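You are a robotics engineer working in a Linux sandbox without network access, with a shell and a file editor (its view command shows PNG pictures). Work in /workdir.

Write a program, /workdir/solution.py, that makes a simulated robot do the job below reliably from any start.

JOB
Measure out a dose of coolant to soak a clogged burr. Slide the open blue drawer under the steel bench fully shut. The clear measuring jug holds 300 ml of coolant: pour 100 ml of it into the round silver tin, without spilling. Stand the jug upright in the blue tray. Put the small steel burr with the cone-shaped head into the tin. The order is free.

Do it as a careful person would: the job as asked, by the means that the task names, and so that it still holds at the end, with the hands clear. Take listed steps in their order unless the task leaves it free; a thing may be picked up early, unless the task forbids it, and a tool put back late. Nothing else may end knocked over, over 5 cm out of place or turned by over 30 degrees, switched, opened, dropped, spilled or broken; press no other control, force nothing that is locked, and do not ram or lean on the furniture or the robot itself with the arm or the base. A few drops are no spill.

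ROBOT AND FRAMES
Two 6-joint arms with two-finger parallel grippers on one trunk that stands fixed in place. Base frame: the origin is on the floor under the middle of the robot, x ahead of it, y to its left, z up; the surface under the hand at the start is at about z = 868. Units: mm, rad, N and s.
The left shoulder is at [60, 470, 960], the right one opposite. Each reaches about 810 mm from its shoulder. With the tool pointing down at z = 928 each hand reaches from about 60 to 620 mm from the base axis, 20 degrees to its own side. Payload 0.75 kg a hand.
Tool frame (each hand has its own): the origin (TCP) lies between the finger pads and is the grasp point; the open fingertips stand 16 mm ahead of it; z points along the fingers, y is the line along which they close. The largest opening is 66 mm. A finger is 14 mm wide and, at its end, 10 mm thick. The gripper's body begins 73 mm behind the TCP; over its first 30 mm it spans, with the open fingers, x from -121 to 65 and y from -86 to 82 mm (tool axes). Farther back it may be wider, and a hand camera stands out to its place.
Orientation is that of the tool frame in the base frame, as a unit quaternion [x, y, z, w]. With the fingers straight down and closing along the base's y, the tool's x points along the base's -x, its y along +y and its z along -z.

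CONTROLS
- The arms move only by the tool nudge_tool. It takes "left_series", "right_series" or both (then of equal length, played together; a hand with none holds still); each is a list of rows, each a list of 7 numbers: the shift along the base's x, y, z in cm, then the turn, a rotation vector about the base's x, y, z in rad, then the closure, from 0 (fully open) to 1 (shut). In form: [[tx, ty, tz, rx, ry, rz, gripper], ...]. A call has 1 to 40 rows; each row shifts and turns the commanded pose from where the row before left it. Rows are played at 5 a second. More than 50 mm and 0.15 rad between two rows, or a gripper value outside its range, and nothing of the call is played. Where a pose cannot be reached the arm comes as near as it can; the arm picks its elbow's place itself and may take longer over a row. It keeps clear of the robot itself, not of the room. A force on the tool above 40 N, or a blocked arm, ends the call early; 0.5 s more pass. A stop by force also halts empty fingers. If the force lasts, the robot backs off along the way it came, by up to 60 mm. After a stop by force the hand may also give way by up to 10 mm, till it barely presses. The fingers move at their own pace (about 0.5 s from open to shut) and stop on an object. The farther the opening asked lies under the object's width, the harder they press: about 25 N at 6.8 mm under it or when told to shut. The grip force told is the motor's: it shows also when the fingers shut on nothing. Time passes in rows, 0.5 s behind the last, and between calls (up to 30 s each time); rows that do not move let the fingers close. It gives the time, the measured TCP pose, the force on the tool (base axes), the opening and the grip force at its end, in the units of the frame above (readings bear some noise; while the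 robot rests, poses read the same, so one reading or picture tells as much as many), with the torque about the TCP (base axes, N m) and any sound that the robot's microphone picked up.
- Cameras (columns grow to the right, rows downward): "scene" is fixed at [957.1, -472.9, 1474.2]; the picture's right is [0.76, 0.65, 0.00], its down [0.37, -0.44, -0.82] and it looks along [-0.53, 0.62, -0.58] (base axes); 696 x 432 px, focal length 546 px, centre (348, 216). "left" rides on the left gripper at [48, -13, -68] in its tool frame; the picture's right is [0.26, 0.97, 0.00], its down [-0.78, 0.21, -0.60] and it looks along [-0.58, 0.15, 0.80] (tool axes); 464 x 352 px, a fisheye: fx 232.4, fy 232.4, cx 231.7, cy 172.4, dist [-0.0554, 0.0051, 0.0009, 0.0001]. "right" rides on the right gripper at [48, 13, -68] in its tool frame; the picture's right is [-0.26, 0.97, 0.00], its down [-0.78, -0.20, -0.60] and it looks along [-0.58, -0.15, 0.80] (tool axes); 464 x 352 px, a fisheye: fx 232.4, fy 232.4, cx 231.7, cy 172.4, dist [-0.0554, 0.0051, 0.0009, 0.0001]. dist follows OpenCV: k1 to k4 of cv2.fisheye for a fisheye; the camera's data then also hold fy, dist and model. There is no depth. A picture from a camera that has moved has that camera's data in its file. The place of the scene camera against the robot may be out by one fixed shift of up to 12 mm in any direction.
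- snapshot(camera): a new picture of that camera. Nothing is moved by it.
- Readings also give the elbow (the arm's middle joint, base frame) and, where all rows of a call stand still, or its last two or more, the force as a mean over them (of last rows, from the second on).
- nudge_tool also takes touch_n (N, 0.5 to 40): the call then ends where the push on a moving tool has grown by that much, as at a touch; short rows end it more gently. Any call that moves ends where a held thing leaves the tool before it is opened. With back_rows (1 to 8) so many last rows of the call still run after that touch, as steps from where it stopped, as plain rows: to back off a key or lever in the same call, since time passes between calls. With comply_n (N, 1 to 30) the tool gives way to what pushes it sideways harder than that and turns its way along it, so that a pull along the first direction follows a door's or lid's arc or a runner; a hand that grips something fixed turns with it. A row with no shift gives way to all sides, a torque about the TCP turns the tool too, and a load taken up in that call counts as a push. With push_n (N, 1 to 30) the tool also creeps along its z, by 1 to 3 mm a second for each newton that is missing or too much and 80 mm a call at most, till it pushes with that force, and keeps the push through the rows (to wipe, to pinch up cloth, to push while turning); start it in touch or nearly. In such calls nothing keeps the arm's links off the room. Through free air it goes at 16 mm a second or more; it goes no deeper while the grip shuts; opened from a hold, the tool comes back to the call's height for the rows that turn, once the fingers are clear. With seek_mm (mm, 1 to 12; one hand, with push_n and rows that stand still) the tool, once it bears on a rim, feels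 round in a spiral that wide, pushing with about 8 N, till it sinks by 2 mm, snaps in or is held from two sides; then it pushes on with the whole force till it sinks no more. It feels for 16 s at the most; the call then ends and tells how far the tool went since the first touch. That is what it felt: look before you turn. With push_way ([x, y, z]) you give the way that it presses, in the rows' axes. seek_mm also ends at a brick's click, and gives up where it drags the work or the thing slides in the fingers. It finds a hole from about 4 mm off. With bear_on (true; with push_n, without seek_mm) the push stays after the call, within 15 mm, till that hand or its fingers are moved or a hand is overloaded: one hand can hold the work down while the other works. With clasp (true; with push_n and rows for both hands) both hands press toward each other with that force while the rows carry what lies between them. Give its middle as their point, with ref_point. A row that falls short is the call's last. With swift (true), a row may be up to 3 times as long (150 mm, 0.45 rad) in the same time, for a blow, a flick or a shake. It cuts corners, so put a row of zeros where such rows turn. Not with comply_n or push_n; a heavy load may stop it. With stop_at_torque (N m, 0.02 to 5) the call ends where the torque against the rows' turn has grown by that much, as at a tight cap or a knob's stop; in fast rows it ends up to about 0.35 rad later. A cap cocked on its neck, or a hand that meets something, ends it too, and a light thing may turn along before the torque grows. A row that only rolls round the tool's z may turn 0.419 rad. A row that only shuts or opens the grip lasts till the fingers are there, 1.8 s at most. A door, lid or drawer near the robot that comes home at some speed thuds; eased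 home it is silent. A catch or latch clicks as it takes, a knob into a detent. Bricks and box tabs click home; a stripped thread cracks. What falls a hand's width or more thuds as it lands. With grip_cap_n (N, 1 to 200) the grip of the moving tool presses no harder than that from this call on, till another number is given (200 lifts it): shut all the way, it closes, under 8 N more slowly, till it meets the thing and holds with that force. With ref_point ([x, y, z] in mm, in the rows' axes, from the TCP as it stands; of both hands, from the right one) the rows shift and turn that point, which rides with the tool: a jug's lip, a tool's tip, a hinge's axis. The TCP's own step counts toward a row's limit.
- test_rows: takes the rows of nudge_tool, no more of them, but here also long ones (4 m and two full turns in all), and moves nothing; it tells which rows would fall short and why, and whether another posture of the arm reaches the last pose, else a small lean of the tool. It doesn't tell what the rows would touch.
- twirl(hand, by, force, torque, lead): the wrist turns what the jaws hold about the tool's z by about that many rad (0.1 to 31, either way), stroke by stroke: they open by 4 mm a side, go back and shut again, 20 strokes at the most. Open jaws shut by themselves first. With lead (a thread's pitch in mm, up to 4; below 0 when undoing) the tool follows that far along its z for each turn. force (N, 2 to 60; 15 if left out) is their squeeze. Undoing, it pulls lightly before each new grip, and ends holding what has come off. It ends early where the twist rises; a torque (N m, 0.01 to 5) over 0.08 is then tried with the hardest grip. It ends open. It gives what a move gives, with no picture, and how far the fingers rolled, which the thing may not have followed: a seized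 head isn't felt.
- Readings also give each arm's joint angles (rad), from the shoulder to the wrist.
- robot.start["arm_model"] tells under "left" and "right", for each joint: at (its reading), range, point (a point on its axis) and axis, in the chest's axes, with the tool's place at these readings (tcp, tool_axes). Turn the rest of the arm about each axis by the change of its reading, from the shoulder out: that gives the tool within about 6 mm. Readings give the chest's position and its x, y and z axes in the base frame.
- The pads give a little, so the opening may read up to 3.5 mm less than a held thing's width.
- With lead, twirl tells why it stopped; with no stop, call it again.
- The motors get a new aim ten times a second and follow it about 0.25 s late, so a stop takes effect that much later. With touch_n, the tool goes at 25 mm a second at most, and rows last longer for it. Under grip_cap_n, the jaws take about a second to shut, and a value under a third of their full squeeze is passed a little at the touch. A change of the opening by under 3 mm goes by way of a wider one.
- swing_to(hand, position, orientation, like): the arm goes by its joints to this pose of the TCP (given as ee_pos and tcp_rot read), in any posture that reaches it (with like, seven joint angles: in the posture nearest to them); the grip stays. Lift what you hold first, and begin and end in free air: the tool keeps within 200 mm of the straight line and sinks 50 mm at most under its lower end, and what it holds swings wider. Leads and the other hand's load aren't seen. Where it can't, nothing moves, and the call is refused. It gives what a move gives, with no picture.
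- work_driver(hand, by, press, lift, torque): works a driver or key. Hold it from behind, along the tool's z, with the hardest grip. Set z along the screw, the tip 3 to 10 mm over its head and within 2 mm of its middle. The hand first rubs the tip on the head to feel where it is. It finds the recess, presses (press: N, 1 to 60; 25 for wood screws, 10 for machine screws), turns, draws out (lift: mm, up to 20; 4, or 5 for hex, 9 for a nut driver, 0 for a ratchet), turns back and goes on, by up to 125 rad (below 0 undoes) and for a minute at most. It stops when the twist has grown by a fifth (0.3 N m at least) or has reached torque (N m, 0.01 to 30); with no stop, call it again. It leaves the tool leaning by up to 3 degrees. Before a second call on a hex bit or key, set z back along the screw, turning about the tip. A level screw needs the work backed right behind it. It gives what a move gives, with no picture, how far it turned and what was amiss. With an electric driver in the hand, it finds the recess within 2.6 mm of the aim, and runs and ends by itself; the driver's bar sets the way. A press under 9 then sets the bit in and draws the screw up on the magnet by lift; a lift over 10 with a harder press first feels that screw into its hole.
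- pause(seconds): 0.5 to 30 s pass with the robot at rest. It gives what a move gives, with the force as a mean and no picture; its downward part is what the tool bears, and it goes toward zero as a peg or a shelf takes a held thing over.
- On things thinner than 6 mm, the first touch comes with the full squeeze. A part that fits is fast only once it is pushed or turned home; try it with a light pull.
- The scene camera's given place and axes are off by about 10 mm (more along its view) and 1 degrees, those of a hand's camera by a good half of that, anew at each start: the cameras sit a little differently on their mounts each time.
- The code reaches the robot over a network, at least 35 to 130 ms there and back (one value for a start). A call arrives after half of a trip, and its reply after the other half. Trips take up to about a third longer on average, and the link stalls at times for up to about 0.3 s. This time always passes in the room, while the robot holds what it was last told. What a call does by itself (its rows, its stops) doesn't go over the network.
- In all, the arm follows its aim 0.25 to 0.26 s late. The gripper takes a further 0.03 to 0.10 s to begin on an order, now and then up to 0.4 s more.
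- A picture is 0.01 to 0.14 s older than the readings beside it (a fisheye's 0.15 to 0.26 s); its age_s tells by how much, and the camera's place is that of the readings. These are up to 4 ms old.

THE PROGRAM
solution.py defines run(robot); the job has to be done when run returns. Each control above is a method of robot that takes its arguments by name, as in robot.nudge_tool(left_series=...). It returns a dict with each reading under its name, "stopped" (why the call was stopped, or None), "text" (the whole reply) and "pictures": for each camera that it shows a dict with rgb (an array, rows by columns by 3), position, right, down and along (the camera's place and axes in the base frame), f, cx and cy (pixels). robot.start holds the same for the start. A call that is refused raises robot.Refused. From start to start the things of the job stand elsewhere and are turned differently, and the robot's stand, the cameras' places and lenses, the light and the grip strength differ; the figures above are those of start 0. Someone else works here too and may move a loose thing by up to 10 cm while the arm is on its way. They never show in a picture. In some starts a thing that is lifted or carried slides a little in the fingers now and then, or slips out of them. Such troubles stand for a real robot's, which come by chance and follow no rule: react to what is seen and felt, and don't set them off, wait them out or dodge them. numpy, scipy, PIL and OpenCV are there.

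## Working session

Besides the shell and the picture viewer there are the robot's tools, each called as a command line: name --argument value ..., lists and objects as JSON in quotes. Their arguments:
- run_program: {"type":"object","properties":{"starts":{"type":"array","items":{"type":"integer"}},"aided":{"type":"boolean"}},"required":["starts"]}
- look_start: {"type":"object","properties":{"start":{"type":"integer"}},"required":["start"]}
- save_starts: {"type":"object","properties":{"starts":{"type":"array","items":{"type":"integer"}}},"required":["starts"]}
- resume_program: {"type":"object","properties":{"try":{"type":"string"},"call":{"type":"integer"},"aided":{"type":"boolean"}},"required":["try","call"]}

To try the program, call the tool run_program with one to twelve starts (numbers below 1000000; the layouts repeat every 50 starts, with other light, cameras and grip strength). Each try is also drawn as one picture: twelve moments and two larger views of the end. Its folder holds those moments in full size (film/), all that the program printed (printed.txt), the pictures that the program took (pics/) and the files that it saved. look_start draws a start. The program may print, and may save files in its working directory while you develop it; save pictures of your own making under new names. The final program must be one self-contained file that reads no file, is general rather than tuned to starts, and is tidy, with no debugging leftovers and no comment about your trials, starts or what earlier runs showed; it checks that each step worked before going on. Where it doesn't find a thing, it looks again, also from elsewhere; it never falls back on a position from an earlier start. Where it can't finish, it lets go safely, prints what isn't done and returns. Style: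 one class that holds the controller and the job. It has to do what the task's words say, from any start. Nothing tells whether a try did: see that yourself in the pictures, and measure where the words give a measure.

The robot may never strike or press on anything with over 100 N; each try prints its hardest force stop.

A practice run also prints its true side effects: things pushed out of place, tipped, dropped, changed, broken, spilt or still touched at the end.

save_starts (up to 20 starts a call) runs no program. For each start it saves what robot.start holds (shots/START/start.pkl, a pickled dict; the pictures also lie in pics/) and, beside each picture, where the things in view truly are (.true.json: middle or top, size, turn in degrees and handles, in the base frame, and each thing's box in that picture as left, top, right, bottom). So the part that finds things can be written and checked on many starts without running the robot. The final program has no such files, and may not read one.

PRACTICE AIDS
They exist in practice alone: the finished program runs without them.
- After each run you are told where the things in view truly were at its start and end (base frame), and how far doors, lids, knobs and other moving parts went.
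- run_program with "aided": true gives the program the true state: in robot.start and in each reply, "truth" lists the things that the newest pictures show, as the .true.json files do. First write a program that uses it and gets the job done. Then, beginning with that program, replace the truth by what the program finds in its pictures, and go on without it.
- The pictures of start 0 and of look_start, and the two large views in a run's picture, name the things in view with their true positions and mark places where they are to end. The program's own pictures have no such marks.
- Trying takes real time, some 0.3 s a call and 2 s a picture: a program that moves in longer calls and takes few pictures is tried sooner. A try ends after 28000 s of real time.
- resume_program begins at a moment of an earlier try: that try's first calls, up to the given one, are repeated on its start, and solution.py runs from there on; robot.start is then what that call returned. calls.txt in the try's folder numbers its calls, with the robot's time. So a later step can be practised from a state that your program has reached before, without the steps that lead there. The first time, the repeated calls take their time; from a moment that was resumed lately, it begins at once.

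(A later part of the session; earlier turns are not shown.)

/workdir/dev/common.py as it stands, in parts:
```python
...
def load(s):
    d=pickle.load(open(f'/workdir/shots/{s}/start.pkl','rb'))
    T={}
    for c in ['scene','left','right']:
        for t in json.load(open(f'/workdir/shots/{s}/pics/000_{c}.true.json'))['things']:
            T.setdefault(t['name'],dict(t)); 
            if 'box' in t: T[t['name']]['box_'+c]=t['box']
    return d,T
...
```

```bash
cd /workdir; mkdir -p src
cat > src/a_base.py <<'E'
"""Shut the drawer, put the burr into the tin, pour 100 ml of coolant, stand the jug in the tray."""
import cv2
import numpy as np
from scipy.spatial.transform import Rotation

rad = np.radians
UP = np.array([0.0, 0.0, 1.0])
HANDS = ("left", "right")
BENCH = 880.0


# ---------------------------------------------------------------- rotations

def turn(vector):
    return cv2.Rodrigues(np.asarray(vector, float))[0]


def turn_of(matrix):
    return Rotation.from_matrix(matrix).as_rotvec()


def about_y(a):
    c, s = np.cos(a), np.sin(a)
    return np.array([[c, 0, s], [0, 1, 0], [-s, 0, c]])


def about_z(a):
    c, s = np.cos(a), np.sin(a)
    return np.array([[c, -s, 0], [s, c, 0], [0, 0, 1]])


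def heading(a):
    return np.array([np.cos(a), np.sin(a), 0.0])


def bearing(v):
    return np.arctan2(v[1], v[0])


def wrap(a):
    return (a + np.pi) % (2 * np.pi) - np.pi


def unit(v):
    return v / (np.linalg.norm(v, axis=-1, keepdims=True) + 1e-9)


def tool_axes(azimuth, lean, roll=0.0):
    """Tool frame whose fingers lean from straight down toward an azimuth."""
    return about_z(azimuth) @ about_y(np.pi - lean) @ about_z(roll)


def blend(a, b, t):
    """The pose at the share t of the way between two poses (position, axes)."""
    return a[0] + (b[0] - a[0]) * t, turn(turn_of(b[1] @ a[1].T) * t) @ a[1]


# ---------------------------------------------------------------- the arms

SHOULDER = {"left": np.array([60.0, 470.0, 960.0]), "right": np.array([60.0, -470.0, 960.0])}
SENSE = {"left": -1, "right": 1}
UPPER_ARM = np.array([59.6, 0.0, 300.0])
FOREARM, HAND = 300.0, 199.8
LOW = np.array([-3.054, -1.815, 0.035, -3.054, -1.833, -3.054])
HIGH = np.array([3.054, 1.222, 3.107, 3.054, 2.199, 3.054])


def chain(hand, q):
    """Joint axes, a point on each of them, and the tool's pose."""
    s = SENSE[hand]
    waist = about_z(s * q[0])
    upper = waist @ about_y(q[1])
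    fore = upper @ about_y(q[2])
    rolled = fore @ about_z(s * q[3])
    axes = rolled @ about_y(q[4]) @ about_z(s * q[5])
    elbow = SHOULDER[hand] + upper @ UPPER_ARM
    wrist = elbow + FOREARM * fore[:, 2]
    lines = np.array([s * UP, waist[:, 1], waist[:, 1], s * fore[:, 2], rolled[:, 1], s * axes[:, 2]])
    points = np.array([SHOULDER[hand], SHOULDER[hand], elbow, wrist, wrist, wrist])
    return lines, points, (wrist + HAND * axes[:, 2], axes)


def forward(hand, q):
    return chain(hand, q)[2]


def inverse(hand, pose, near=(0, 0, 1, 0, 1, 0)):
    """The joint angles for a pose that lie nearest to the given ones; None if out of reach."""
    position, axes = pose
    s = SENSE[hand]
    w = position - HAND * axes[:, 2] - SHOULDER[hand]
    upper, kink = np.linalg.norm(UPPER_ARM), np.arctan2(UPPER_ARM[0], UPPER_ARM[2])
    cosine = (w @ w - upper ** 2 - FOREARM ** 2) / (2 * upper * FOREARM)
    if abs(cosine) > 0.985:
        return None
    bend, waist = np.arccos(cosine), bearing(w)
    lift = (np.arctan2(np.hypot(w[0], w[1]), w[2]) - kink
            - np.arctan2(FOREARM * np.sin(bend), upper + FOREARM * cosine))
    m = (about_z(waist) @ about_y(lift + bend + kink)).T @ axes
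    found = []
    for f in (1, -1):
        q = np.array([s * waist, lift, bend + kink, s * np.arctan2(f * m[1, 2], f * m[0, 2]),
                      f * np.arccos(np.clip(m[2, 2], -1, 1)), s * np.arctan2(f * m[2, 1], -f * m[2, 0])])
        if (q > LOW + 0.06).all() and (q < HIGH - 0.06).all():
            found.append(q)
    return min(found, key=lambda q: np.abs(q - near).sum(), default=None)


def trace(hand, poses, q):
    """Joint angles along closely spaced poses, or None where the arm cannot follow them smoothly."""
    path = []
    for pose in poses:
        before, q = q, inverse(hand, pose, q)
        if q is None or np.abs(q - before).max() > 0.7:
            return None
        path.append(q)
    return path


def straight(a, b, step=20.0, twist=0.12):
    count = int(max(np.linalg.norm(b[0] - a[0]) / step, np.linalg.norm(turn_of(b[1] @ a[1].T)) / twist)) + 1
    return [blend(a, b, k / count) for k in range(1, count + 1)]
E
cat > src/m_motion.py <<'E'


class Unfinished(Exception):
    """A step of the job cannot be done."""


class Job:
    # ------------------------------------------------------------ moving the soft arms

    def __init__(self, robot):
        self.robot = robot
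        self.state = dict(robot.start)
        self.grip = dict.fromkeys(HANDS, 0.0)
        self.aim = {h: self.joints(h) for h in HANDS}       # where the joints are meant to be
        self.sent = {h: self.pose(h) for h in HANDS}        # the pose last commanded
        self.bias = {h: np.zeros(6) for h in HANDS}         # learnt remainder of the joints' lag
        self.way = {h: np.zeros(6) for h in HANDS}          # direction in which each joint last moved
        self.load = dict.fromkeys(HANDS)                    # weight borne and its place in the tool frame

    def call(self, control, **arguments):
        reply = getattr(self.robot, control)(**arguments)
        self.state.update(reply)
        return reply

    def joints(self, hand):
        return np.delete(self.state[hand + "_joint angles"], 2)

    def pose(self, hand):
        return (np.array(self.state[hand + "_ee_pos"], float),
                Rotation.from_quat(self.state[hand + "_tcp_rot"]).as_matrix())

    def width(self, hand):
        return self.state[hand + "_grip_width"]

    def lag(self, hand, q, way):
        """How far each joint's command has to lead, against friction and the weight of a load."""
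        lines, points, (position, axes) = chain(hand, q)
        reach = np.linalg.norm((points[3] - points[0])[:2]) / 500
        friction = rad([0.15, 0.25 + 0.9 * reach, 0.5, 0.3, 0.35, 0.1])
        sag = rad([0, -1.1 * reach, 0, 0, 0, 0])
        if self.load[hand] is not None:
            weight, place = self.load[hand]
            torque = np.sum(np.cross(position + axes @ place - points, -weight * UP) * lines, axis=1) / 1000
            sag = sag - torque / [100, 200, 100, 25, 30, 15]
        return sag + friction * way

    def play(self, hand, poses, **options):
        """Send commanded poses as rows; tell why the arm stopped early, if it did."""
        rows = []
        for pose in poses:
            for step in straight(self.sent[hand], pose, 45, 0.14):
                shift, twist = step[0] - self.sent[hand][0], turn_of(step[1] @ self.sent[hand][1].T)
                rows.append([*(shift / 10).tolist(), *twist.tolist(), self.grip[hand]])
                self.sent[hand] = step
        for first in range(0, len(rows), 40):
            reply = self.call("nudge_tool", **{hand + "_series": rows[first:first + 40]}, **options)
            if reply["stopped"]:
                return reply["stopped"]
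        return None

    def follow(self, hand, path, speed=100.0, learn=True):
        """Lead the joints through a list of angles, at a speed of the tool in mm/s."""
        start = self.joints(hand)
        knots = np.array([self.aim[hand], *path])
        poses = [forward(hand, q) for q in knots]
        length = np.cumsum([0] + [max(np.linalg.norm(b[0] - a[0]), 220 * np.abs(v - u).max(), 1e-3)
                                  for a, b, u, v in zip(poses, poses[1:], knots, knots[1:])])
        count = int(length[-1] / (0.2 * speed) * 1.25) + 1
        t = np.linspace(0, 1, count + 1)
        eased = length[-1] * (t - 0.1 * np.sin(2 * np.pi * t))
        dense = np.array([np.interp(eased, length, column) for column in knots.T]).T
        way, commands = self.way[hand], []
        for before, q in zip([start, *dense[1:]], dense[1:]):
            way = np.clip(way + (q - before) / rad(0.2), -1, 1)
            commands.append(q + self.bias[hand] + self.lag(hand, q, way))
        stopped = self.play(hand, [forward(hand, q) for q in commands])
        self.aim[hand], self.way[hand] = knots[-1], way
        if stopped:
            self.resync(hand)
        elif learn:
            self.bias[hand] = self.bias[hand] + np.clip(knots[-1] - self.joints(hand), -0.03, 0.03)
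        return stopped

    def settle(self, hand, tolerance=2.0, rounds=4):
        """Work off what the joints still lack of their aim."""
        for _ in range(rounds):
            (position, axes), (wanted, wanted_axes) = self.pose(hand), forward(hand, self.aim[hand])
            if max(np.linalg.norm(position - wanted), 120 * np.linalg.norm(turn_of(axes @ wanted_axes.T))) < tolerance:
                return
            self.follow(hand, [self.aim[hand]])

    def swing(self, hand, q):
        """Go by the joints; this also puts the robot's commanded pose in step with ours."""
        way = np.clip((q - self.joints(hand)) / rad(1), -1, 1)
        self.bias[hand] = np.zeros(6)
        command = q + self.lag(hand, q, way)
        pose = forward(hand, command)
        reply = self.call("swing_to", hand=hand, position=pose[0].tolist(),
                          orientation=Rotation.from_matrix(pose[1]).as_quat().tolist(),
                          like=np.insert(command, 2, 0).tolist())
        self.aim[hand], self.sent[hand], self.way[hand] = q, pose, way
        return reply["stopped"]

    def resync(self, hand):
        self.swing(hand, self.joints(hand))

    def move(self, hand, pose, speed=100.0, learn=True):
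        """Move the tool along a straight line."""
        path = trace(hand, straight(forward(hand, self.aim[hand]), pose), self.aim[hand])
        if path is None:
            raise Unfinished("a pose is out of the arm's reach")
        return self.follow(hand, path, speed, learn)

    def set_grip(self, hand, opening, **options):
        self.grip[hand] = float(np.clip(1 - opening / 66, 0, 1))
        self.play(hand, [self.sent[hand]] * 2, **options)
E
cat > dev/dbg.py <<'E'


# ======================= development only =======================
import pickle, time, traceback
np.set_printoptions(precision=1,suppress=True,linewidth=200)
class Dbg(Job):
    def __init__(s,robot):
        s.log=[]; s.T={}; s.mlog=[]; s.tag=''
        for t in robot.start.get('truth') or []: s.T[t['name']]=t
        super().__init__(robot); s.ncall=0
    def call(s,control,**a):
        r=super().call(control,**a); s.ncall=getattr(s,'ncall',0)+1
        for t in r.get('truth') or []: s.T[t['name']]=t
        if r.get('stopped'): print('STOPPED',s.ncall,control,r['stopped'])
        snd=[l for l in r.get('text','').split('\n') if 'sound' in l or 'heard' in l or 'short' in l]
        if snd: print('TEXT',s.ncall,snd)
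        if control=='snapshot':
            s.log.append(dict(pic=r['pictures'][a['camera']],cam=a['camera'],tag=s.tag,n=s.ncall,T=dict(s.T),read={k:v for k,v in s.state.items() if k.startswith(('left_','right_','time'))}))
        return r
    def follow(s,hand,path,*a,**k):
        b=s.bias[hand].copy(); q0=s.joints(hand); r=super().follow(hand,path,*a,**k)
        s.mlog.append(dict(hand=hand,aim=s.aim[hand].copy(),q0=q0,q=s.joints(hand),cmd=inverse(hand,s.sent[hand],s.aim[hand]),way=s.way[hand].copy(),load=s.load[hand],bias=b,tag=s.tag,n=s.ncall))
        return r
    def dump(s):
        pickle.dump(s.log,open('log.pkl','wb')); pickle.dump(s.mlog,open('mlog.pkl','wb'))
    def snap(s,c): return s.call('snapshot',camera=c)['pictures'][c]
    def rep(s,h,tag=''):
        p,R=s.pose(h); pc,Rc=forward(h,s.aim[h])
        print(f"{tag:8s} n={s.ncall} p={p.round()} e={(p-pc).round()} r={np.degrees(turn_of(R@Rc.T))} w={s.width(h)} q={np.degrees(s.joints(h)).round(0)}")
    def true_jug(s,show=True):
        j=s.T['measuring jug']; y=rad(j['yaw']); c=np.array(j['centre'])-13*heading(y); c[2]=880
        if show: print('     JUG',j['centre'],'yaw',j['yaw'],'tilt',j['tilt'],j['foot_top_z'][0],j['handles'][0],{k:v for k,v in j.items() if k not in('name','centre','yaw','tilt','foot_top_z','handles','size','box')})
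        return c,y
def run(robot):
    d=Dbg(robot)
    try: experiment(d)
    except Exception: traceback.print_exc(file=__import__('sys').stdout)
    d.dump()
E
cat > dev/p1.py <<'E'
LIP=np.array([-73,0,145.])
def jugR(yaw,tilt): return about_z(yaw)@about_y(-tilt)
def rim_grip(alpha,sigma,lean,z=122,ahead=21):
    az=alpha+sigma*np.pi/2
    return 55*heading(alpha)+ahead*heading(az)+z*UP,tool_axes(az,lean)
JUGPTS=np.array([[r*np.cos(a),r*np.sin(a),z] for r,z in((49,0),(60,145)) for a in np.arange(0,6.28,.3927)]+[LIP,[92,0,25]])
def pour_path(c0,yaw0,tin,yaw1,n=14):
    out=[]; lip0=c0+jugR(yaw0,0)@LIP
    u=heading(yaw1); mid=np.array([tin[0],tin[1],0])+u*25
    for t in np.linspace(0,1,n):
        R=jugR(yaw0+(yaw1-yaw0)*t,rad(50)*t); lip=lip0+(mid-lip0)*t; o=lip-R@LIP
        o[2]+=955-(o+JUGPTS@R.T)[:,2].min(); out.append((o,R))
    for th,back,z in [(56,15,1012),(62,5,992),(70,0,972),(75,0,968),(82,0,968)]:
        R=jugR(yaw1,rad(th)); out.append((np.array([tin[0],tin[1],z])+u*back-R@LIP,R))
    return out
def margin(Q): Q=np.array(Q); return min(np.degrees(np.minimum(Q-LOW,HIGH-Q)[:,[1,3,4,5]].min()),np.degrees(np.abs(Q[:,4]).min())-8,np.degrees(Q[:,2].min())-22)
CAMP={'left':np.array([48,-13,-68.]),'right':np.array([48,13,-68.])}
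CAMR={'left':np.array([[.26,.97,0],[-.78,.21,-.6],[-.58,.15,.8]]),'right':np.array([[-.26,.97,0],[-.78,-.2,-.6],[-.58,-.15,.8]])}
for h in HANDS: u_,_,v_=np.linalg.svd(CAMR[h]); CAMR[h]=u_@v_
def view_pose(h,eye,target,roll,off=12):
    a=unit(target-eye); r=unit(np.cross(a,UP)); M=np.array([r,np.cross(a,r),a]).T@about_z(roll)@turn([-rad(off),0,0])
    R=M@CAMR[h]; return eye-R@CAMP[h],R
def best_view(h,target,az,elev,dmin):
    for dist in range(dmin,600,20):
        c=[]
        for roll in range(0,360,15):
            eye=target-heading(az)*dist*np.cos(elev)+UP*dist*np.sin(elev)
            q=inverse(h,view_pose(h,eye,target,rad(roll)))
            if q is not None and margin([q])>3: c.append((margin([q]),roll,q))
        if c: b=max(c,key=lambda x:x[0]); print('view',h,dist,b[:2],np.degrees(b[2]).round()); return b[2]
def experiment(d):
    h='right'; sg,b,lean=GRIP
    d.swing('left',inverse('left',(np.array([300,350,1150.]),tool_axes(0,0))))
    c,y=d.true_jug(); tin=np.array(d.T['offcut tin']['centre'],float)
    pg,Rg=rim_grip(sg*rad(b),sg,rad(lean)); G=(c+jugR(y,0)@pg,jugR(y,0)@Rg)
    d.swing(h,inverse(h,(np.array([380,-170,1120.]),tool_axes(rad(30),rad(30)))))
    d.follow(h,[inverse(h,(G[0]+55*UP,G[1]))]); d.settle(h); d.rep(h,'pre'); d.snap(h)
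    d.move(h,G,40); d.rep(h,'in'); d.settle(h); d.rep(h,'in'); d.snap(h)
    d.set_grip(h,0); d.rep(h,'shut'); d.snap('scene'); d.true_jug()
    d.load[h]=(4,Rg.T@(np.array([0,0,35])-pg))
    d.move(h,(G[0]+45*UP,G[1]),30); d.rep(h,'lift'); d.settle(h,3); d.rep(h,'lift'); d.snap('scene'); d.true_jug(); d.snap(h)
    best=None
    for dy in range(-180,181,10):
        P=pour_path(c,y,tin,y+rad(dy))[1:]; Q=trace(h,[(o+R@pg,R@Rg) for o,R in P],d.aim[h])
        if Q is not None and (best is None or margin(Q)>best[0]): best=(margin(Q),dy,Q)
    print('pour',best[:2],'final yaw',np.degrees(wrap(y+rad(best[1])))); y1=y+rad(best[1]); Q=best[2]
    d.follow(h,Q[:-4],60); d.settle(h,3); d.rep(h,'56deg')
    t=np.array([tin[0],tin[1],925]); d.swing('left',best_view('left',t,bearing(t-SHOULDER['left']),rad(36),320))
    d.snap('scene'); d.true_jug(); d.snap('left'); d.snap(h)
    for th in [62,66,68,70,71,72,73,74,75,76,77,78]:
        R=jugR(y1,rad(th)); o=np.array([tin[0],tin[1],np.interp(th,[62,70,75],[992,972,968])])-R@LIP
        d.tag=th; d.move(h,(o+R@pg,R@Rg),15); d.call('pause',seconds=2); d.rep(h,str(th)); d.snap('left'); d.true_jug()
        if th in(70,75): d.snap('scene'); d.snap(h)
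    d.follow(h,Q[:-4][::-1],60); d.snap('left')
    d.move(h,(G[0]-3*UP,G[1]),30); d.load[h]=None; d.set_grip(h,66); d.move(h,(G[0]+55*UP,G[1]),40); d.snap('scene'); d.true_jug()
GRIP=(1,95,46)
E
cat src/a_base.py src/m_motion.py dev/dbg.py dev/p1.py > solution.py
```

```text
(no output)
```

run_program --starts '[7]' --aided true

```text
start 7: the program ran to its end; ended at 104 s after 71 calls; force stops 1, the hardest at 40 N; side effects: none; picture: runs/010_start7/film.png
truly, at the start (base frame, mm): left bench drawer middle [441.0, 200.0, 780.0], slid to 60.0 (shut 0.0, open 360.0); measuring jug middle [564.0, -36.0, 952.0], turned -167.0 degrees; offcut tin middle [492.0, -226.0, 905.0], turned -5.0 degrees; raw tray top [584.0, 293.0, 884.0], turned -86.0 degrees; cone burr middle [463.0, -300.0, 885.0], turned -90.0 degrees; hex key middle [390.0, 70.0, 751.0], turned -90.0 degrees; blue parts tray middle [584.0, 293.0, 900.0], turned -86.0 degrees
truly, at the end (base frame, mm): left bench drawer middle [441.0, 200.0, 780.0], slid to 60.0 (shut 0.0, open 360.0); measuring jug middle [627.0, -31.0, 952.0], turned 161.0 degrees; offcut tin middle [515.0, -233.0, 905.0], turned -6.0 degrees; raw tray top [584.0, 293.0, 884.0], turned -86.0 degrees; cone burr middle [463.0, -300.0, 885.0], turned -90.0 degrees; index card middle [665.0, -220.0, 881.0], turned -96.0 degrees; raw casting middle [925.0, -200.0, 903.0], turned -82.0 degrees; hex key middle [820.0, -350.0, 883.0], turned 10.0 degrees; blue parts tray middle [584.0, 293.0, 900.0], turned -86.0 degrees; plug gauge middle [670.0, -475.0, 887.0], turned -70.0 degrees
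truly, parts that move: left bench drawer slides from 0 (shut) to 360 (open) mm: 60 at the start, 60 to 60 on the way, 60 at the end
loat64(39.3129798326003), 90) [46. 28. 68. 50. 47. 28.]
     JUG [557.0, -51.0, 983.0] yaw 178.0 tilt 11 897.0 [476.0, -47.0, 986.0] {}
62       n=27 p=[ 426. -253. 1021.] e=[-4.  1. -2.] r=[0.3 1.8 0.1] w=5.3 q=[23. 19. 74. 16. 96. 48.]
     JUG [414.0, -177.0, 990.0] yaw 128.0 tilt 36 871.0 [377.0, -126.0, 1040.0] {}
66       n=30 p=[ 433. -254. 1020.] e=[1. 1. 4.] r=[ 0.3 -1.   0.2] w=5.3 q=[22. 20. 72. 17. 97. 46.]
     JUG [420.0, -178.0, 992.0] yaw 129.0 tilt 37 873.0 [383.0, -128.0, 1044.0] {}
68       n=33 p=[ 434. -255. 1014.] e=[0. 0. 2.] r=[-0.  -0.1  0.1] w=5.3 q=[21. 22. 72. 19. 98. 46.]
     JUG [420.0, -178.0, 987.0] yaw 127.0 tilt 39 866.0 [385.0, -129.0, 1040.0] {}
70       n=36 p=[ 434. -256. 1008.] e=[-0.  0. -0.] r=[0.3 0.3 0.2] w=5.3 q=[21. 23. 71. 21. 99. 45.]
     JUG [420.0, -178.0, 983.0] yaw 127.0 tilt 42 862.0 [386.0, -130.0, 1039.0] {}
71       n=41 p=[ 435. -257. 1008.] e=[ 0. -1. -0.] r=[-0.3  0.1  0. ] w=5.3 q=[ 20.  24.  70.  21. 100.  46.]
     JUG [421.0, -180.0, 983.0] yaw 126.0 tilt 42 861.0 [388.0, -132.0, 1039.0] {}
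72       n=44 p=[ 437. -257. 1008.] e=[ 1. -0. -0.] r=[-0.2 -0.2 -0.2] w=5.0 q=[ 20.  24.  70.  22. 101.  46.]
     JUG [423.0, -179.0, 983.0] yaw 126.0 tilt 42 861.0 [390.0, -131.0, 1038.0] {}
73       n=47 p=[ 437. -257. 1008.] e=[ 1. -0. -0.] r=[-0.2 -0.1 -0.2] w=4.9 q=[ 20.  25.  69.  22. 102.  46.]
     JUG [424.0, -180.0, 982.0] yaw 127.0 tilt 41 860.0 [390.0, -132.0, 1037.0] {}
74       n=50 p=[ 436. -257. 1008.] e=[-1.  0. -0.] r=[0.1 0.2 0.1] w=4.4 q=[ 19.  25.  69.  23. 103.  45.]
     JUG [426.0, -181.0, 978.0] yaw 129.0 tilt 37 860.0 [388.0, -131.0, 1030.0] {}
75       n=53 p=[ 438. -257. 1009.] e=[1. 0. 1.] r=[ 0.1 -0.2 -0.1] w=4.7 q=[ 19.  26.  68.  24. 103.  45.]
     JUG [428.0, -181.0, 980.0] yaw 129.0 tilt 37 861.0 [390.0, -132.0, 1032.0] {}
76       n=58 p=[ 438. -259. 1010.] e=[ 0. -1.  1.] r=[ 0.2  0.2 -0.1] w=4.4 q=[ 19.  27.  67.  25. 105.  45.]
     JUG [429.0, -183.0, 980.0] yaw 129.0 tilt 36 862.0 [390.0, -133.0, 1031.0] {}
77       n=61 p=[ 439. -259. 1009.] e=[ 1. -1. -0.] r=[-0.  -0.1 -0.2] w=4.4 q=[ 18.  27.  67.  25. 105.  45.]
     JUG [430.0, -183.0, 979.0] yaw 129.0 tilt 36 861.0 [392.0, -134.0, 1031.0] {}
78       n=64 p=[ 439. -259. 1009.] e=[ 0. -1. -1.] r=[-0.2 -0.1  0.1] w=4.4 q=[ 18.  28.  66.  26. 106.  45.]
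     JUG [429.0, -183.0, 979.0] yaw 129.0 tilt 36 861.0 [391.0, -134.0, 1030.0] {}
     JUG [627.0, -31.0, 952.0] yaw 161.0 tilt 0 880.0 [551.0, -5.0, 960.0] {}
```

```bash
cd /workdir && ls && ls src dev runs && cat src/a_base.py
```

```text
dev
pics
runs
shots
solution.py
src
start0
dev:
a.png
common.py
dbg.py
e1.py
e2.py
e3.py
e4.py
e5.py
geo.py
kin.py
lib0.py
m0.png
m1.png
m2.png
m3.png
m4.png
m5.png
m6.png
p1.py
plan0.py

runs:
002_start1
004_start7
005_start7
006_start7
007_start7
008_start7
009_start12
009_start7
010_start7

src:
a_base.py
m_motion.py
"""Shut the drawer, put the burr into the tin, pour 100 ml of coolant, stand the jug in the tray."""
import cv2
import numpy as np
from scipy.spatial.transform import Rotation

rad = np.radians
UP = np.array([0.0, 0.0, 1.0])
HANDS = ("left", "right")
BENCH = 880.0


# ---------------------------------------------------------------- rotations

def turn(vector):
    return cv2.Rodrigues(np.asarray(vector, float))[0]


def turn_of(matrix):
    return Rotation.from_matrix(matrix).as_rotvec()


def about_y(a):
    c, s = np.cos(a), np.sin(a)
    return np.array([[c, 0, s], [0, 1, 0], [-s, 0, c]])


def about_z(a):
    c, s = np.cos(a), np.sin(a)
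    return np.array([[c, -s, 0], [s, c, 0], [0, 0, 1]])


def heading(a):
    return np.array([np.cos(a), np.sin(a), 0.0])


def bearing(v):
    return np.arctan2(v[1], v[0])


def wrap(a):
    return (a + np.pi) % (2 * np.pi) - np.pi


def unit(v):
    return v / (np.linalg.norm(v, axis=-1, keepdims=True) + 1e-9)


def tool_axes(azimuth, lean, roll=0.0):
    """Tool frame whose fingers lean from straight down toward an azimuth."""
    return about_z(azimuth) @ about_y(np.pi - lean) @ about_z(roll)


def blend(a, b, t):
    """The pose at the share t of the way between two poses (position, axes)."""
    return a[0] + (b[0] - a[0]) * t, turn(turn_of(b[1] @ a[1].T) * t) @ a[1]


# ---------------------------------------------------------------- the arms

SHOULDER = {"left": np.array([60.0, 470.0, 960.0]), "right": np.array([60.0, -470.0, 960.0])}
SENSE = {"left": -1, "right": 1}
UPPER_ARM = np.array([59.6, 0.0, 300.0])
FOREARM, HAND = 300.0, 199.8
LOW = np.array([-3.054, -1.815, 0.035, -3.054, -1.833, -3.054])
HIGH = np.array([3.054, 1.222, 3.107, 3.054, 2.199, 3.054])


def chain(hand, q):
    """Joint axes, a point on each of them, and the tool's pose."""
    s = SENSE[hand]
    waist = about_z(s * q[0])
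    upper = waist @ about_y(q[1])
    fore = upper @ about_y(q[2])
    rolled = fore @ about_z(s * q[3])
    axes = rolled @ about_y(q[4]) @ about_z(s * q[5])
    elbow = SHOULDER[hand] + upper @ UPPER_ARM
    wrist = elbow + FOREARM * fore[:, 2]
    lines = np.array([s * UP, waist[:, 1], waist[:, 1], s * fore[:, 2], rolled[:, 1], s * axes[:, 2]])
    points = np.array([SHOULDER[hand], SHOULDER[hand], elbow, wrist, wrist, wrist])
    return lines, points, (wrist + HAND * axes[:, 2], axes)


def forward(hand, q):
    return chain(hand, q)[2]


def inverse(hand, pose, near=(0, 0, 1, 0, 1, 0)):
    """The joint angles for a pose that lie nearest to the given ones; None if out of reach."""
    position, axes = pose
    s = SENSE[hand]
    w = position - HAND * axes[:, 2] - SHOULDER[hand]
    upper, kink = np.linalg.norm(UPPER_ARM), np.arctan2(UPPER_ARM[0], UPPER_ARM[2])
    cosine = (w @ w - upper ** 2 - FOREARM ** 2) / (2 * upper * FOREARM)
    if abs(cosine) > 0.985:
        return None
    bend, waist = np.arccos(cosine), bearing(w)
    lift = (np.arctan2(np.hypot(w[0], w[1]), w[2]) - kink
            - np.arctan2(FOREARM * np.sin(bend), upper + FOREARM * cosine))
    m = (about_z(waist) @ about_y(lift + bend + kink)).T @ axes
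    found = []
    for f in (1, -1):
        q = np.array([s * waist, lift, bend + kink, s * np.arctan2(f * m[1, 2], f * m[0, 2]),
                      f * np.arccos(np.clip(m[2, 2], -1, 1)), s * np.arctan2(f * m[2, 1], -f * m[2, 0])])
        if (q > LOW + 0.06).all() and (q < HIGH - 0.06).all():
            found.append(q)
    return min(found, key=lambda q: np.abs(q - near).sum(), default=None)


def trace(hand, poses, q):
    """Joint angles along closely spaced poses, or None where the arm cannot follow them smoothly."""
    path = []
    for pose in poses:
        before, q = q, inverse(hand, pose, q)
        if q is None or np.abs(q - before).max() > 0.7:
            return None
        path.append(q)
    return path


def straight(a, b, step=20.0, twist=0.12):
    count = int(max(np.linalg.norm(b[0] - a[0]) / step, np.linalg.norm(turn_of(b[1] @ a[1].T)) / twist)) + 1
    return [blend(a, b, k / count) for k in range(1, count + 1)]
```

```bash
cd /workdir && cat src/m_motion.py dev/dbg.py dev/p1.py
```

```text
class Unfinished(Exception):
    """A step of the job cannot be done."""


class Job:
    # ------------------------------------------------------------ moving the soft arms

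    def __init__(self, robot):
        self.robot = robot
        self.state = dict(robot.start)
        self.grip = dict.fromkeys(HANDS, 0.0)
        self.aim = {h: self.joints(h) for h in HANDS}       # where the joints are meant to be
        self.sent = {h: self.pose(h) for h in HANDS}        # the pose last commanded
        self.bias = {h: np.zeros(6) for h in HANDS}         # learnt remainder of the joints' lag
        self.way = {h: np.zeros(6) for h in HANDS}          # direction in which each joint last moved
        self.load = dict.fromkeys(HANDS)                    # weight borne and its place in the tool frame

    def call(self, control, **arguments):
        reply = getattr(self.robot, control)(**arguments)
        self.state.update(reply)
        return reply

    def joints(self, hand):
        return np.delete(self.state[hand + "_joint angles"], 2)

    def pose(self, hand):
        return (np.array(self.state[hand + "_ee_pos"], float),
                Rotation.from_quat(self.state[hand + "_tcp_rot"]).as_matrix())

    def width(self, hand):
        return self.state[hand + "_grip_width"]

    def lag(self, hand, q, way):
        """How far each joint's command has to lead, against friction and the weight of a load."""
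        lines, points, (position, axes) = chain(hand, q)
        reach = np.linalg.norm((points[3] - points[0])[:2]) / 500
        friction = rad([0.15, 0.25 + 0.9 * reach, 0.5, 0.3, 0.35, 0.1])
        sag = rad([0, -1.1 * reach, 0, 0, 0, 0])
        if self.load[hand] is not None:
            weight, place = self.load[hand]
            torque = np.sum(np.cross(position + axes @ place - points, -weight * UP) * lines, axis=1) / 1000
            sag = sag - torque / [100, 200, 100, 25, 30, 15]
        return sag + friction * way

    def play(self, hand, poses, **options):
        """Send commanded poses as rows; tell why the arm stopped early, if it did."""
        rows = []
        for pose in poses:
            for step in straight(self.sent[hand], pose, 45, 0.14):
                shift, twist = step[0] - self.sent[hand][0], turn_of(step[1] @ self.sent[hand][1].T)
                rows.append([*(shift / 10).tolist(), *twist.tolist(), self.grip[hand]])
                self.sent[hand] = step
        for first in range(0, len(rows), 40):
            reply = self.call("nudge_tool", **{hand + "_series": rows[first:first + 40]}, **options)
            if reply["stopped"]:
                return reply["stopped"]
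        return None

    def follow(self, hand, path, speed=100.0, learn=True):
        """Lead the joints through a list of angles, at a speed of the tool in mm/s."""
        start = self.joints(hand)
        knots = np.array([self.aim[hand], *path])
        poses = [forward(hand, q) for q in knots]
        length = np.cumsum([0] + [max(np.linalg.norm(b[0] - a[0]), 220 * np.abs(v - u).max(), 1e-3)
                                  for a, b, u, v in zip(poses, poses[1:], knots, knots[1:])])
        count = int(length[-1] / (0.2 * speed) * 1.25) + 1
        t = np.linspace(0, 1, count + 1)
        eased = length[-1] * (t - 0.1 * np.sin(2 * np.pi * t))
        dense = np.array([np.interp(eased, length, column) for column in knots.T]).T
        way, commands = self.way[hand], []
        for before, q in zip([start, *dense[1:]], dense[1:]):
            way = np.clip(way + (q - before) / rad(0.2), -1, 1)
            commands.append(q + self.bias[hand] + self.lag(hand, q, way))
        stopped = self.play(hand, [forward(hand, q) for q in commands])
        self.aim[hand], self.way[hand] = knots[-1], way
        if stopped:
            self.resync(hand)
        elif learn:
            self.bias[hand] = self.bias[hand] + np.clip(knots[-1] - self.joints(hand), -0.03, 0.03)
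        return stopped

    def settle(self, hand, tolerance=2.0, rounds=4):
        """Work off what the joints still lack of their aim."""
        for _ in range(rounds):
            (position, axes), (wanted, wanted_axes) = self.pose(hand), forward(hand, self.aim[hand])
            if max(np.linalg.norm(position - wanted), 120 * np.linalg.norm(turn_of(axes @ wanted_axes.T))) < tolerance:
                return
            self.follow(hand, [self.aim[hand]])

    def swing(self, hand, q):
        """Go by the joints; this also puts the robot's commanded pose in step with ours."""
        way = np.clip((q - self.joints(hand)) / rad(1), -1, 1)
        self.bias[hand] = np.zeros(6)
        command = q + self.lag(hand, q, way)
        pose = forward(hand, command)
        reply = self.call("swing_to", hand=hand, position=pose[0].tolist(),
                          orientation=Rotation.from_matrix(pose[1]).as_quat().tolist(),
                          like=np.insert(command, 2, 0).tolist())
        self.aim[hand], self.sent[hand], self.way[hand] = q, pose, way
        return reply["stopped"]

    def resync(self, hand):
        self.swing(hand, self.joints(hand))

    def move(self, hand, pose, speed=100.0, learn=True):
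        """Move the tool along a straight line."""
        path = trace(hand, straight(forward(hand, self.aim[hand]), pose), self.aim[hand])
        if path is None:
            raise Unfinished("a pose is out of the arm's reach")
        return self.follow(hand, path, speed, learn)

    def set_grip(self, hand, opening, **options):
        self.grip[hand] = float(np.clip(1 - opening / 66, 0, 1))
        self.play(hand, [self.sent[hand]] * 2, **options)


# ======================= development only =======================
import pickle, time, traceback
np.set_printoptions(precision=1,suppress=True,linewidth=200)
class Dbg(Job):
    def __init__(s,robot):
        s.log=[]; s.T={}; s.mlog=[]; s.tag=''
        for t in robot.start.get('truth') or []: s.T[t['name']]=t
        super().__init__(robot); s.ncall=0
    def call(s,control,**a):
        r=super().call(control,**a); s.ncall=getattr(s,'ncall',0)+1
        for t in r.get('truth') or []: s.T[t['name']]=t
        if r.get('stopped'): print('STOPPED',s.ncall,control,r['stopped'])
        snd=[l for l in r.get('text','').split('\n') if 'sound' in l or 'heard' in l or 'short' in l]
        if snd: print('TEXT',s.ncall,snd)
        if control=='snapshot':
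            s.log.append(dict(pic=r['pictures'][a['camera']],cam=a['camera'],tag=s.tag,n=s.ncall,T=dict(s.T),read={k:v for k,v in s.state.items() if k.startswith(('left_','right_','time'))}))
        return r
    def follow(s,hand,path,*a,**k):
        b=s.bias[hand].copy(); q0=s.joints(hand); r=super().follow(hand,path,*a,**k)
        s.mlog.append(dict(hand=hand,aim=s.aim[hand].copy(),q0=q0,q=s.joints(hand),cmd=inverse(hand,s.sent[hand],s.aim[hand]),way=s.way[hand].copy(),load=s.load[hand],bias=b,tag=s.tag,n=s.ncall))
        return r
    def dump(s):
        pickle.dump(s.log,open('log.pkl','wb')); pickle.dump(s.mlog,open('mlog.pkl','wb'))
    def snap(s,c): return s.call('snapshot',camera=c)['pictures'][c]
    def rep(s,h,tag=''):
        p,R=s.pose(h); pc,Rc=forward(h,s.aim[h])
        print(f"{tag:8s} n={s.ncall} p={p.round()} e={(p-pc).round()} r={np.degrees(turn_of(R@Rc.T))} w={s.width(h)} q={np.degrees(s.joints(h)).round(0)}")
    def true_jug(s,show=True):
        j=s.T['measuring jug']; y=rad(j['yaw']); c=np.array(j['centre'])-13*heading(y); c[2]=880
        if show: print('     JUG',j['centre'],'yaw',j['yaw'],'tilt',j['tilt'],j['foot_top_z'][0],j['handles'][0],{k:v for k,v in j.items() if k not in('name','centre','yaw','tilt','foot_top_z','handles','size','box')})
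        return c,y
def run(robot):
    d=Dbg(robot)
    try: experiment(d)
    except Exception: traceback.print_exc(file=__import__('sys').stdout)
    d.dump()
LIP=np.array([-73,0,145.])
def jugR(yaw,tilt): return about_z(yaw)@about_y(-tilt)
def rim_grip(alpha,sigma,lean,z=122,ahead=21):
    az=alpha+sigma*np.pi/2
    return 55*heading(alpha)+ahead*heading(az)+z*UP,tool_axes(az,lean)
JUGPTS=np.array([[r*np.cos(a),r*np.sin(a),z] for r,z in((49,0),(60,145)) for a in np.arange(0,6.28,.3927)]+[LIP,[92,0,25]])
def pour_path(c0,yaw0,tin,yaw1,n=14):
    out=[]; lip0=c0+jugR(yaw0,0)@LIP
    u=heading(yaw1); mid=np.array([tin[0],tin[1],0])+u*25
    for t in np.linspace(0,1,n):
        R=jugR(yaw0+(yaw1-yaw0)*t,rad(50)*t); lip=lip0+(mid-lip0)*t; o=lip-R@LIP
        o[2]+=955-(o+JUGPTS@R.T)[:,2].min(); out.append((o,R))
    for th,back,z in [(56,15,1012),(62,5,992),(70,0,972),(75,0,968),(82,0,968)]:
        R=jugR(yaw1,rad(th)); out.append((np.array([tin[0],tin[1],z])+u*back-R@LIP,R))
    return out
def margin(Q): Q=np.array(Q); return min(np.degrees(np.minimum(Q-LOW,HIGH-Q)[:,[1,3,4,5]].min()),np.degrees(np.abs(Q[:,4]).min())-8,np.degrees(Q[:,2].min())-22)
CAMP={'left':np.array([48,-13,-68.]),'right':np.array([48,13,-68.])}
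CAMR={'left':np.array([[.26,.97,0],[-.78,.21,-.6],[-.58,.15,.8]]),'right':np.array([[-.26,.97,0],[-.78,-.2,-.6],[-.58,-.15,.8]])}
for h in HANDS: u_,_,v_=np.linalg.svd(CAMR[h]); CAMR[h]=u_@v_
def view_pose(h,eye,target,roll,off=12):
    a=unit(target-eye); r=unit(np.cross(a,UP)); M=np.array([r,np.cross(a,r),a]).T@about_z(roll)@turn([-rad(off),0,0])
    R=M@CAMR[h]; return eye-R@CAMP[h],R
def best_view(h,target,az,elev,dmin):
    for dist in range(dmin,600,20):
        c=[]
        for roll in range(0,360,15):
            eye=target-heading(az)*dist*np.cos(elev)+UP*dist*np.sin(elev)
            q=inverse(h,view_pose(h,eye,target,rad(roll)))
            if q is not None and margin([q])>3: c.append((margin([q]),roll,q))
        if c: b=max(c,key=lambda x:x[0]); print('view',h,dist,b[:2],np.degrees(b[2]).round()); return b[2]
def experiment(d):
    h='right'; sg,b,lean=GRIP
    d.swing('left',inverse('left',(np.array([300,350,1150.]),tool_axes(0,0))))
    c,y=d.true_jug(); tin=np.array(d.T['offcut tin']['centre'],float)
    pg,Rg=rim_grip(sg*rad(b),sg,rad(lean)); G=(c+jugR(y,0)@pg,jugR(y,0)@Rg)
    d.swing(h,inverse(h,(np.array([380,-170,1120.]),tool_axes(rad(30),rad(30)))))
    d.follow(h,[inverse(h,(G[0]+55*UP,G[1]))]); d.settle(h); d.rep(h,'pre'); d.snap(h)
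    d.move(h,G,40); d.rep(h,'in'); d.settle(h); d.rep(h,'in'); d.snap(h)
    d.set_grip(h,0); d.rep(h,'shut'); d.snap('scene'); d.true_jug()
    d.load[h]=(4,Rg.T@(np.array([0,0,35])-pg))
    d.move(h,(G[0]+45*UP,G[1]),30); d.rep(h,'lift'); d.settle(h,3); d.rep(h,'lift'); d.snap('scene'); d.true_jug(); d.snap(h)
    best=None
    for dy in range(-180,181,10):
        P=pour_path(c,y,tin,y+rad(dy))[1:]; Q=trace(h,[(o+R@pg,R@Rg) for o,R in P],d.aim[h])
        if Q is not None and (best is None or margin(Q)>best[0]): best=(margin(Q),dy,Q)
    print('pour',best[:2],'final yaw',np.degrees(wrap(y+rad(best[1])))); y1=y+rad(best[1]); Q=best[2]
    d.follow(h,Q[:-4],60); d.settle(h,3); d.rep(h,'56deg')
    t=np.array([tin[0],tin[1],925]); d.swing('left',best_view('left',t,bearing(t-SHOULDER['left']),rad(36),320))
    d.snap('scene'); d.true_jug(); d.snap('left'); d.snap(h)
    for th in [62,66,68,70,71,72,73,74,75,76,77,78]:
        R=jugR(y1,rad(th)); o=np.array([tin[0],tin[1],np.interp(th,[62,70,75],[992,972,968])])-R@LIP
        d.tag=th; d.move(h,(o+R@pg,R@Rg),15); d.call('pause',seconds=2); d.rep(h,str(th)); d.snap('left'); d.true_jug()
        if th in(70,75): d.snap('scene'); d.snap(h)
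    d.follow(h,Q[:-4][::-1],60); d.snap('left')
    d.move(h,(G[0]-3*UP,G[1]),30); d.load[h]=None; d.set_grip(h,66); d.move(h,(G[0]+55*UP,G[1]),40); d.snap('scene'); d.true_jug()
GRIP=(1,95,46)
```

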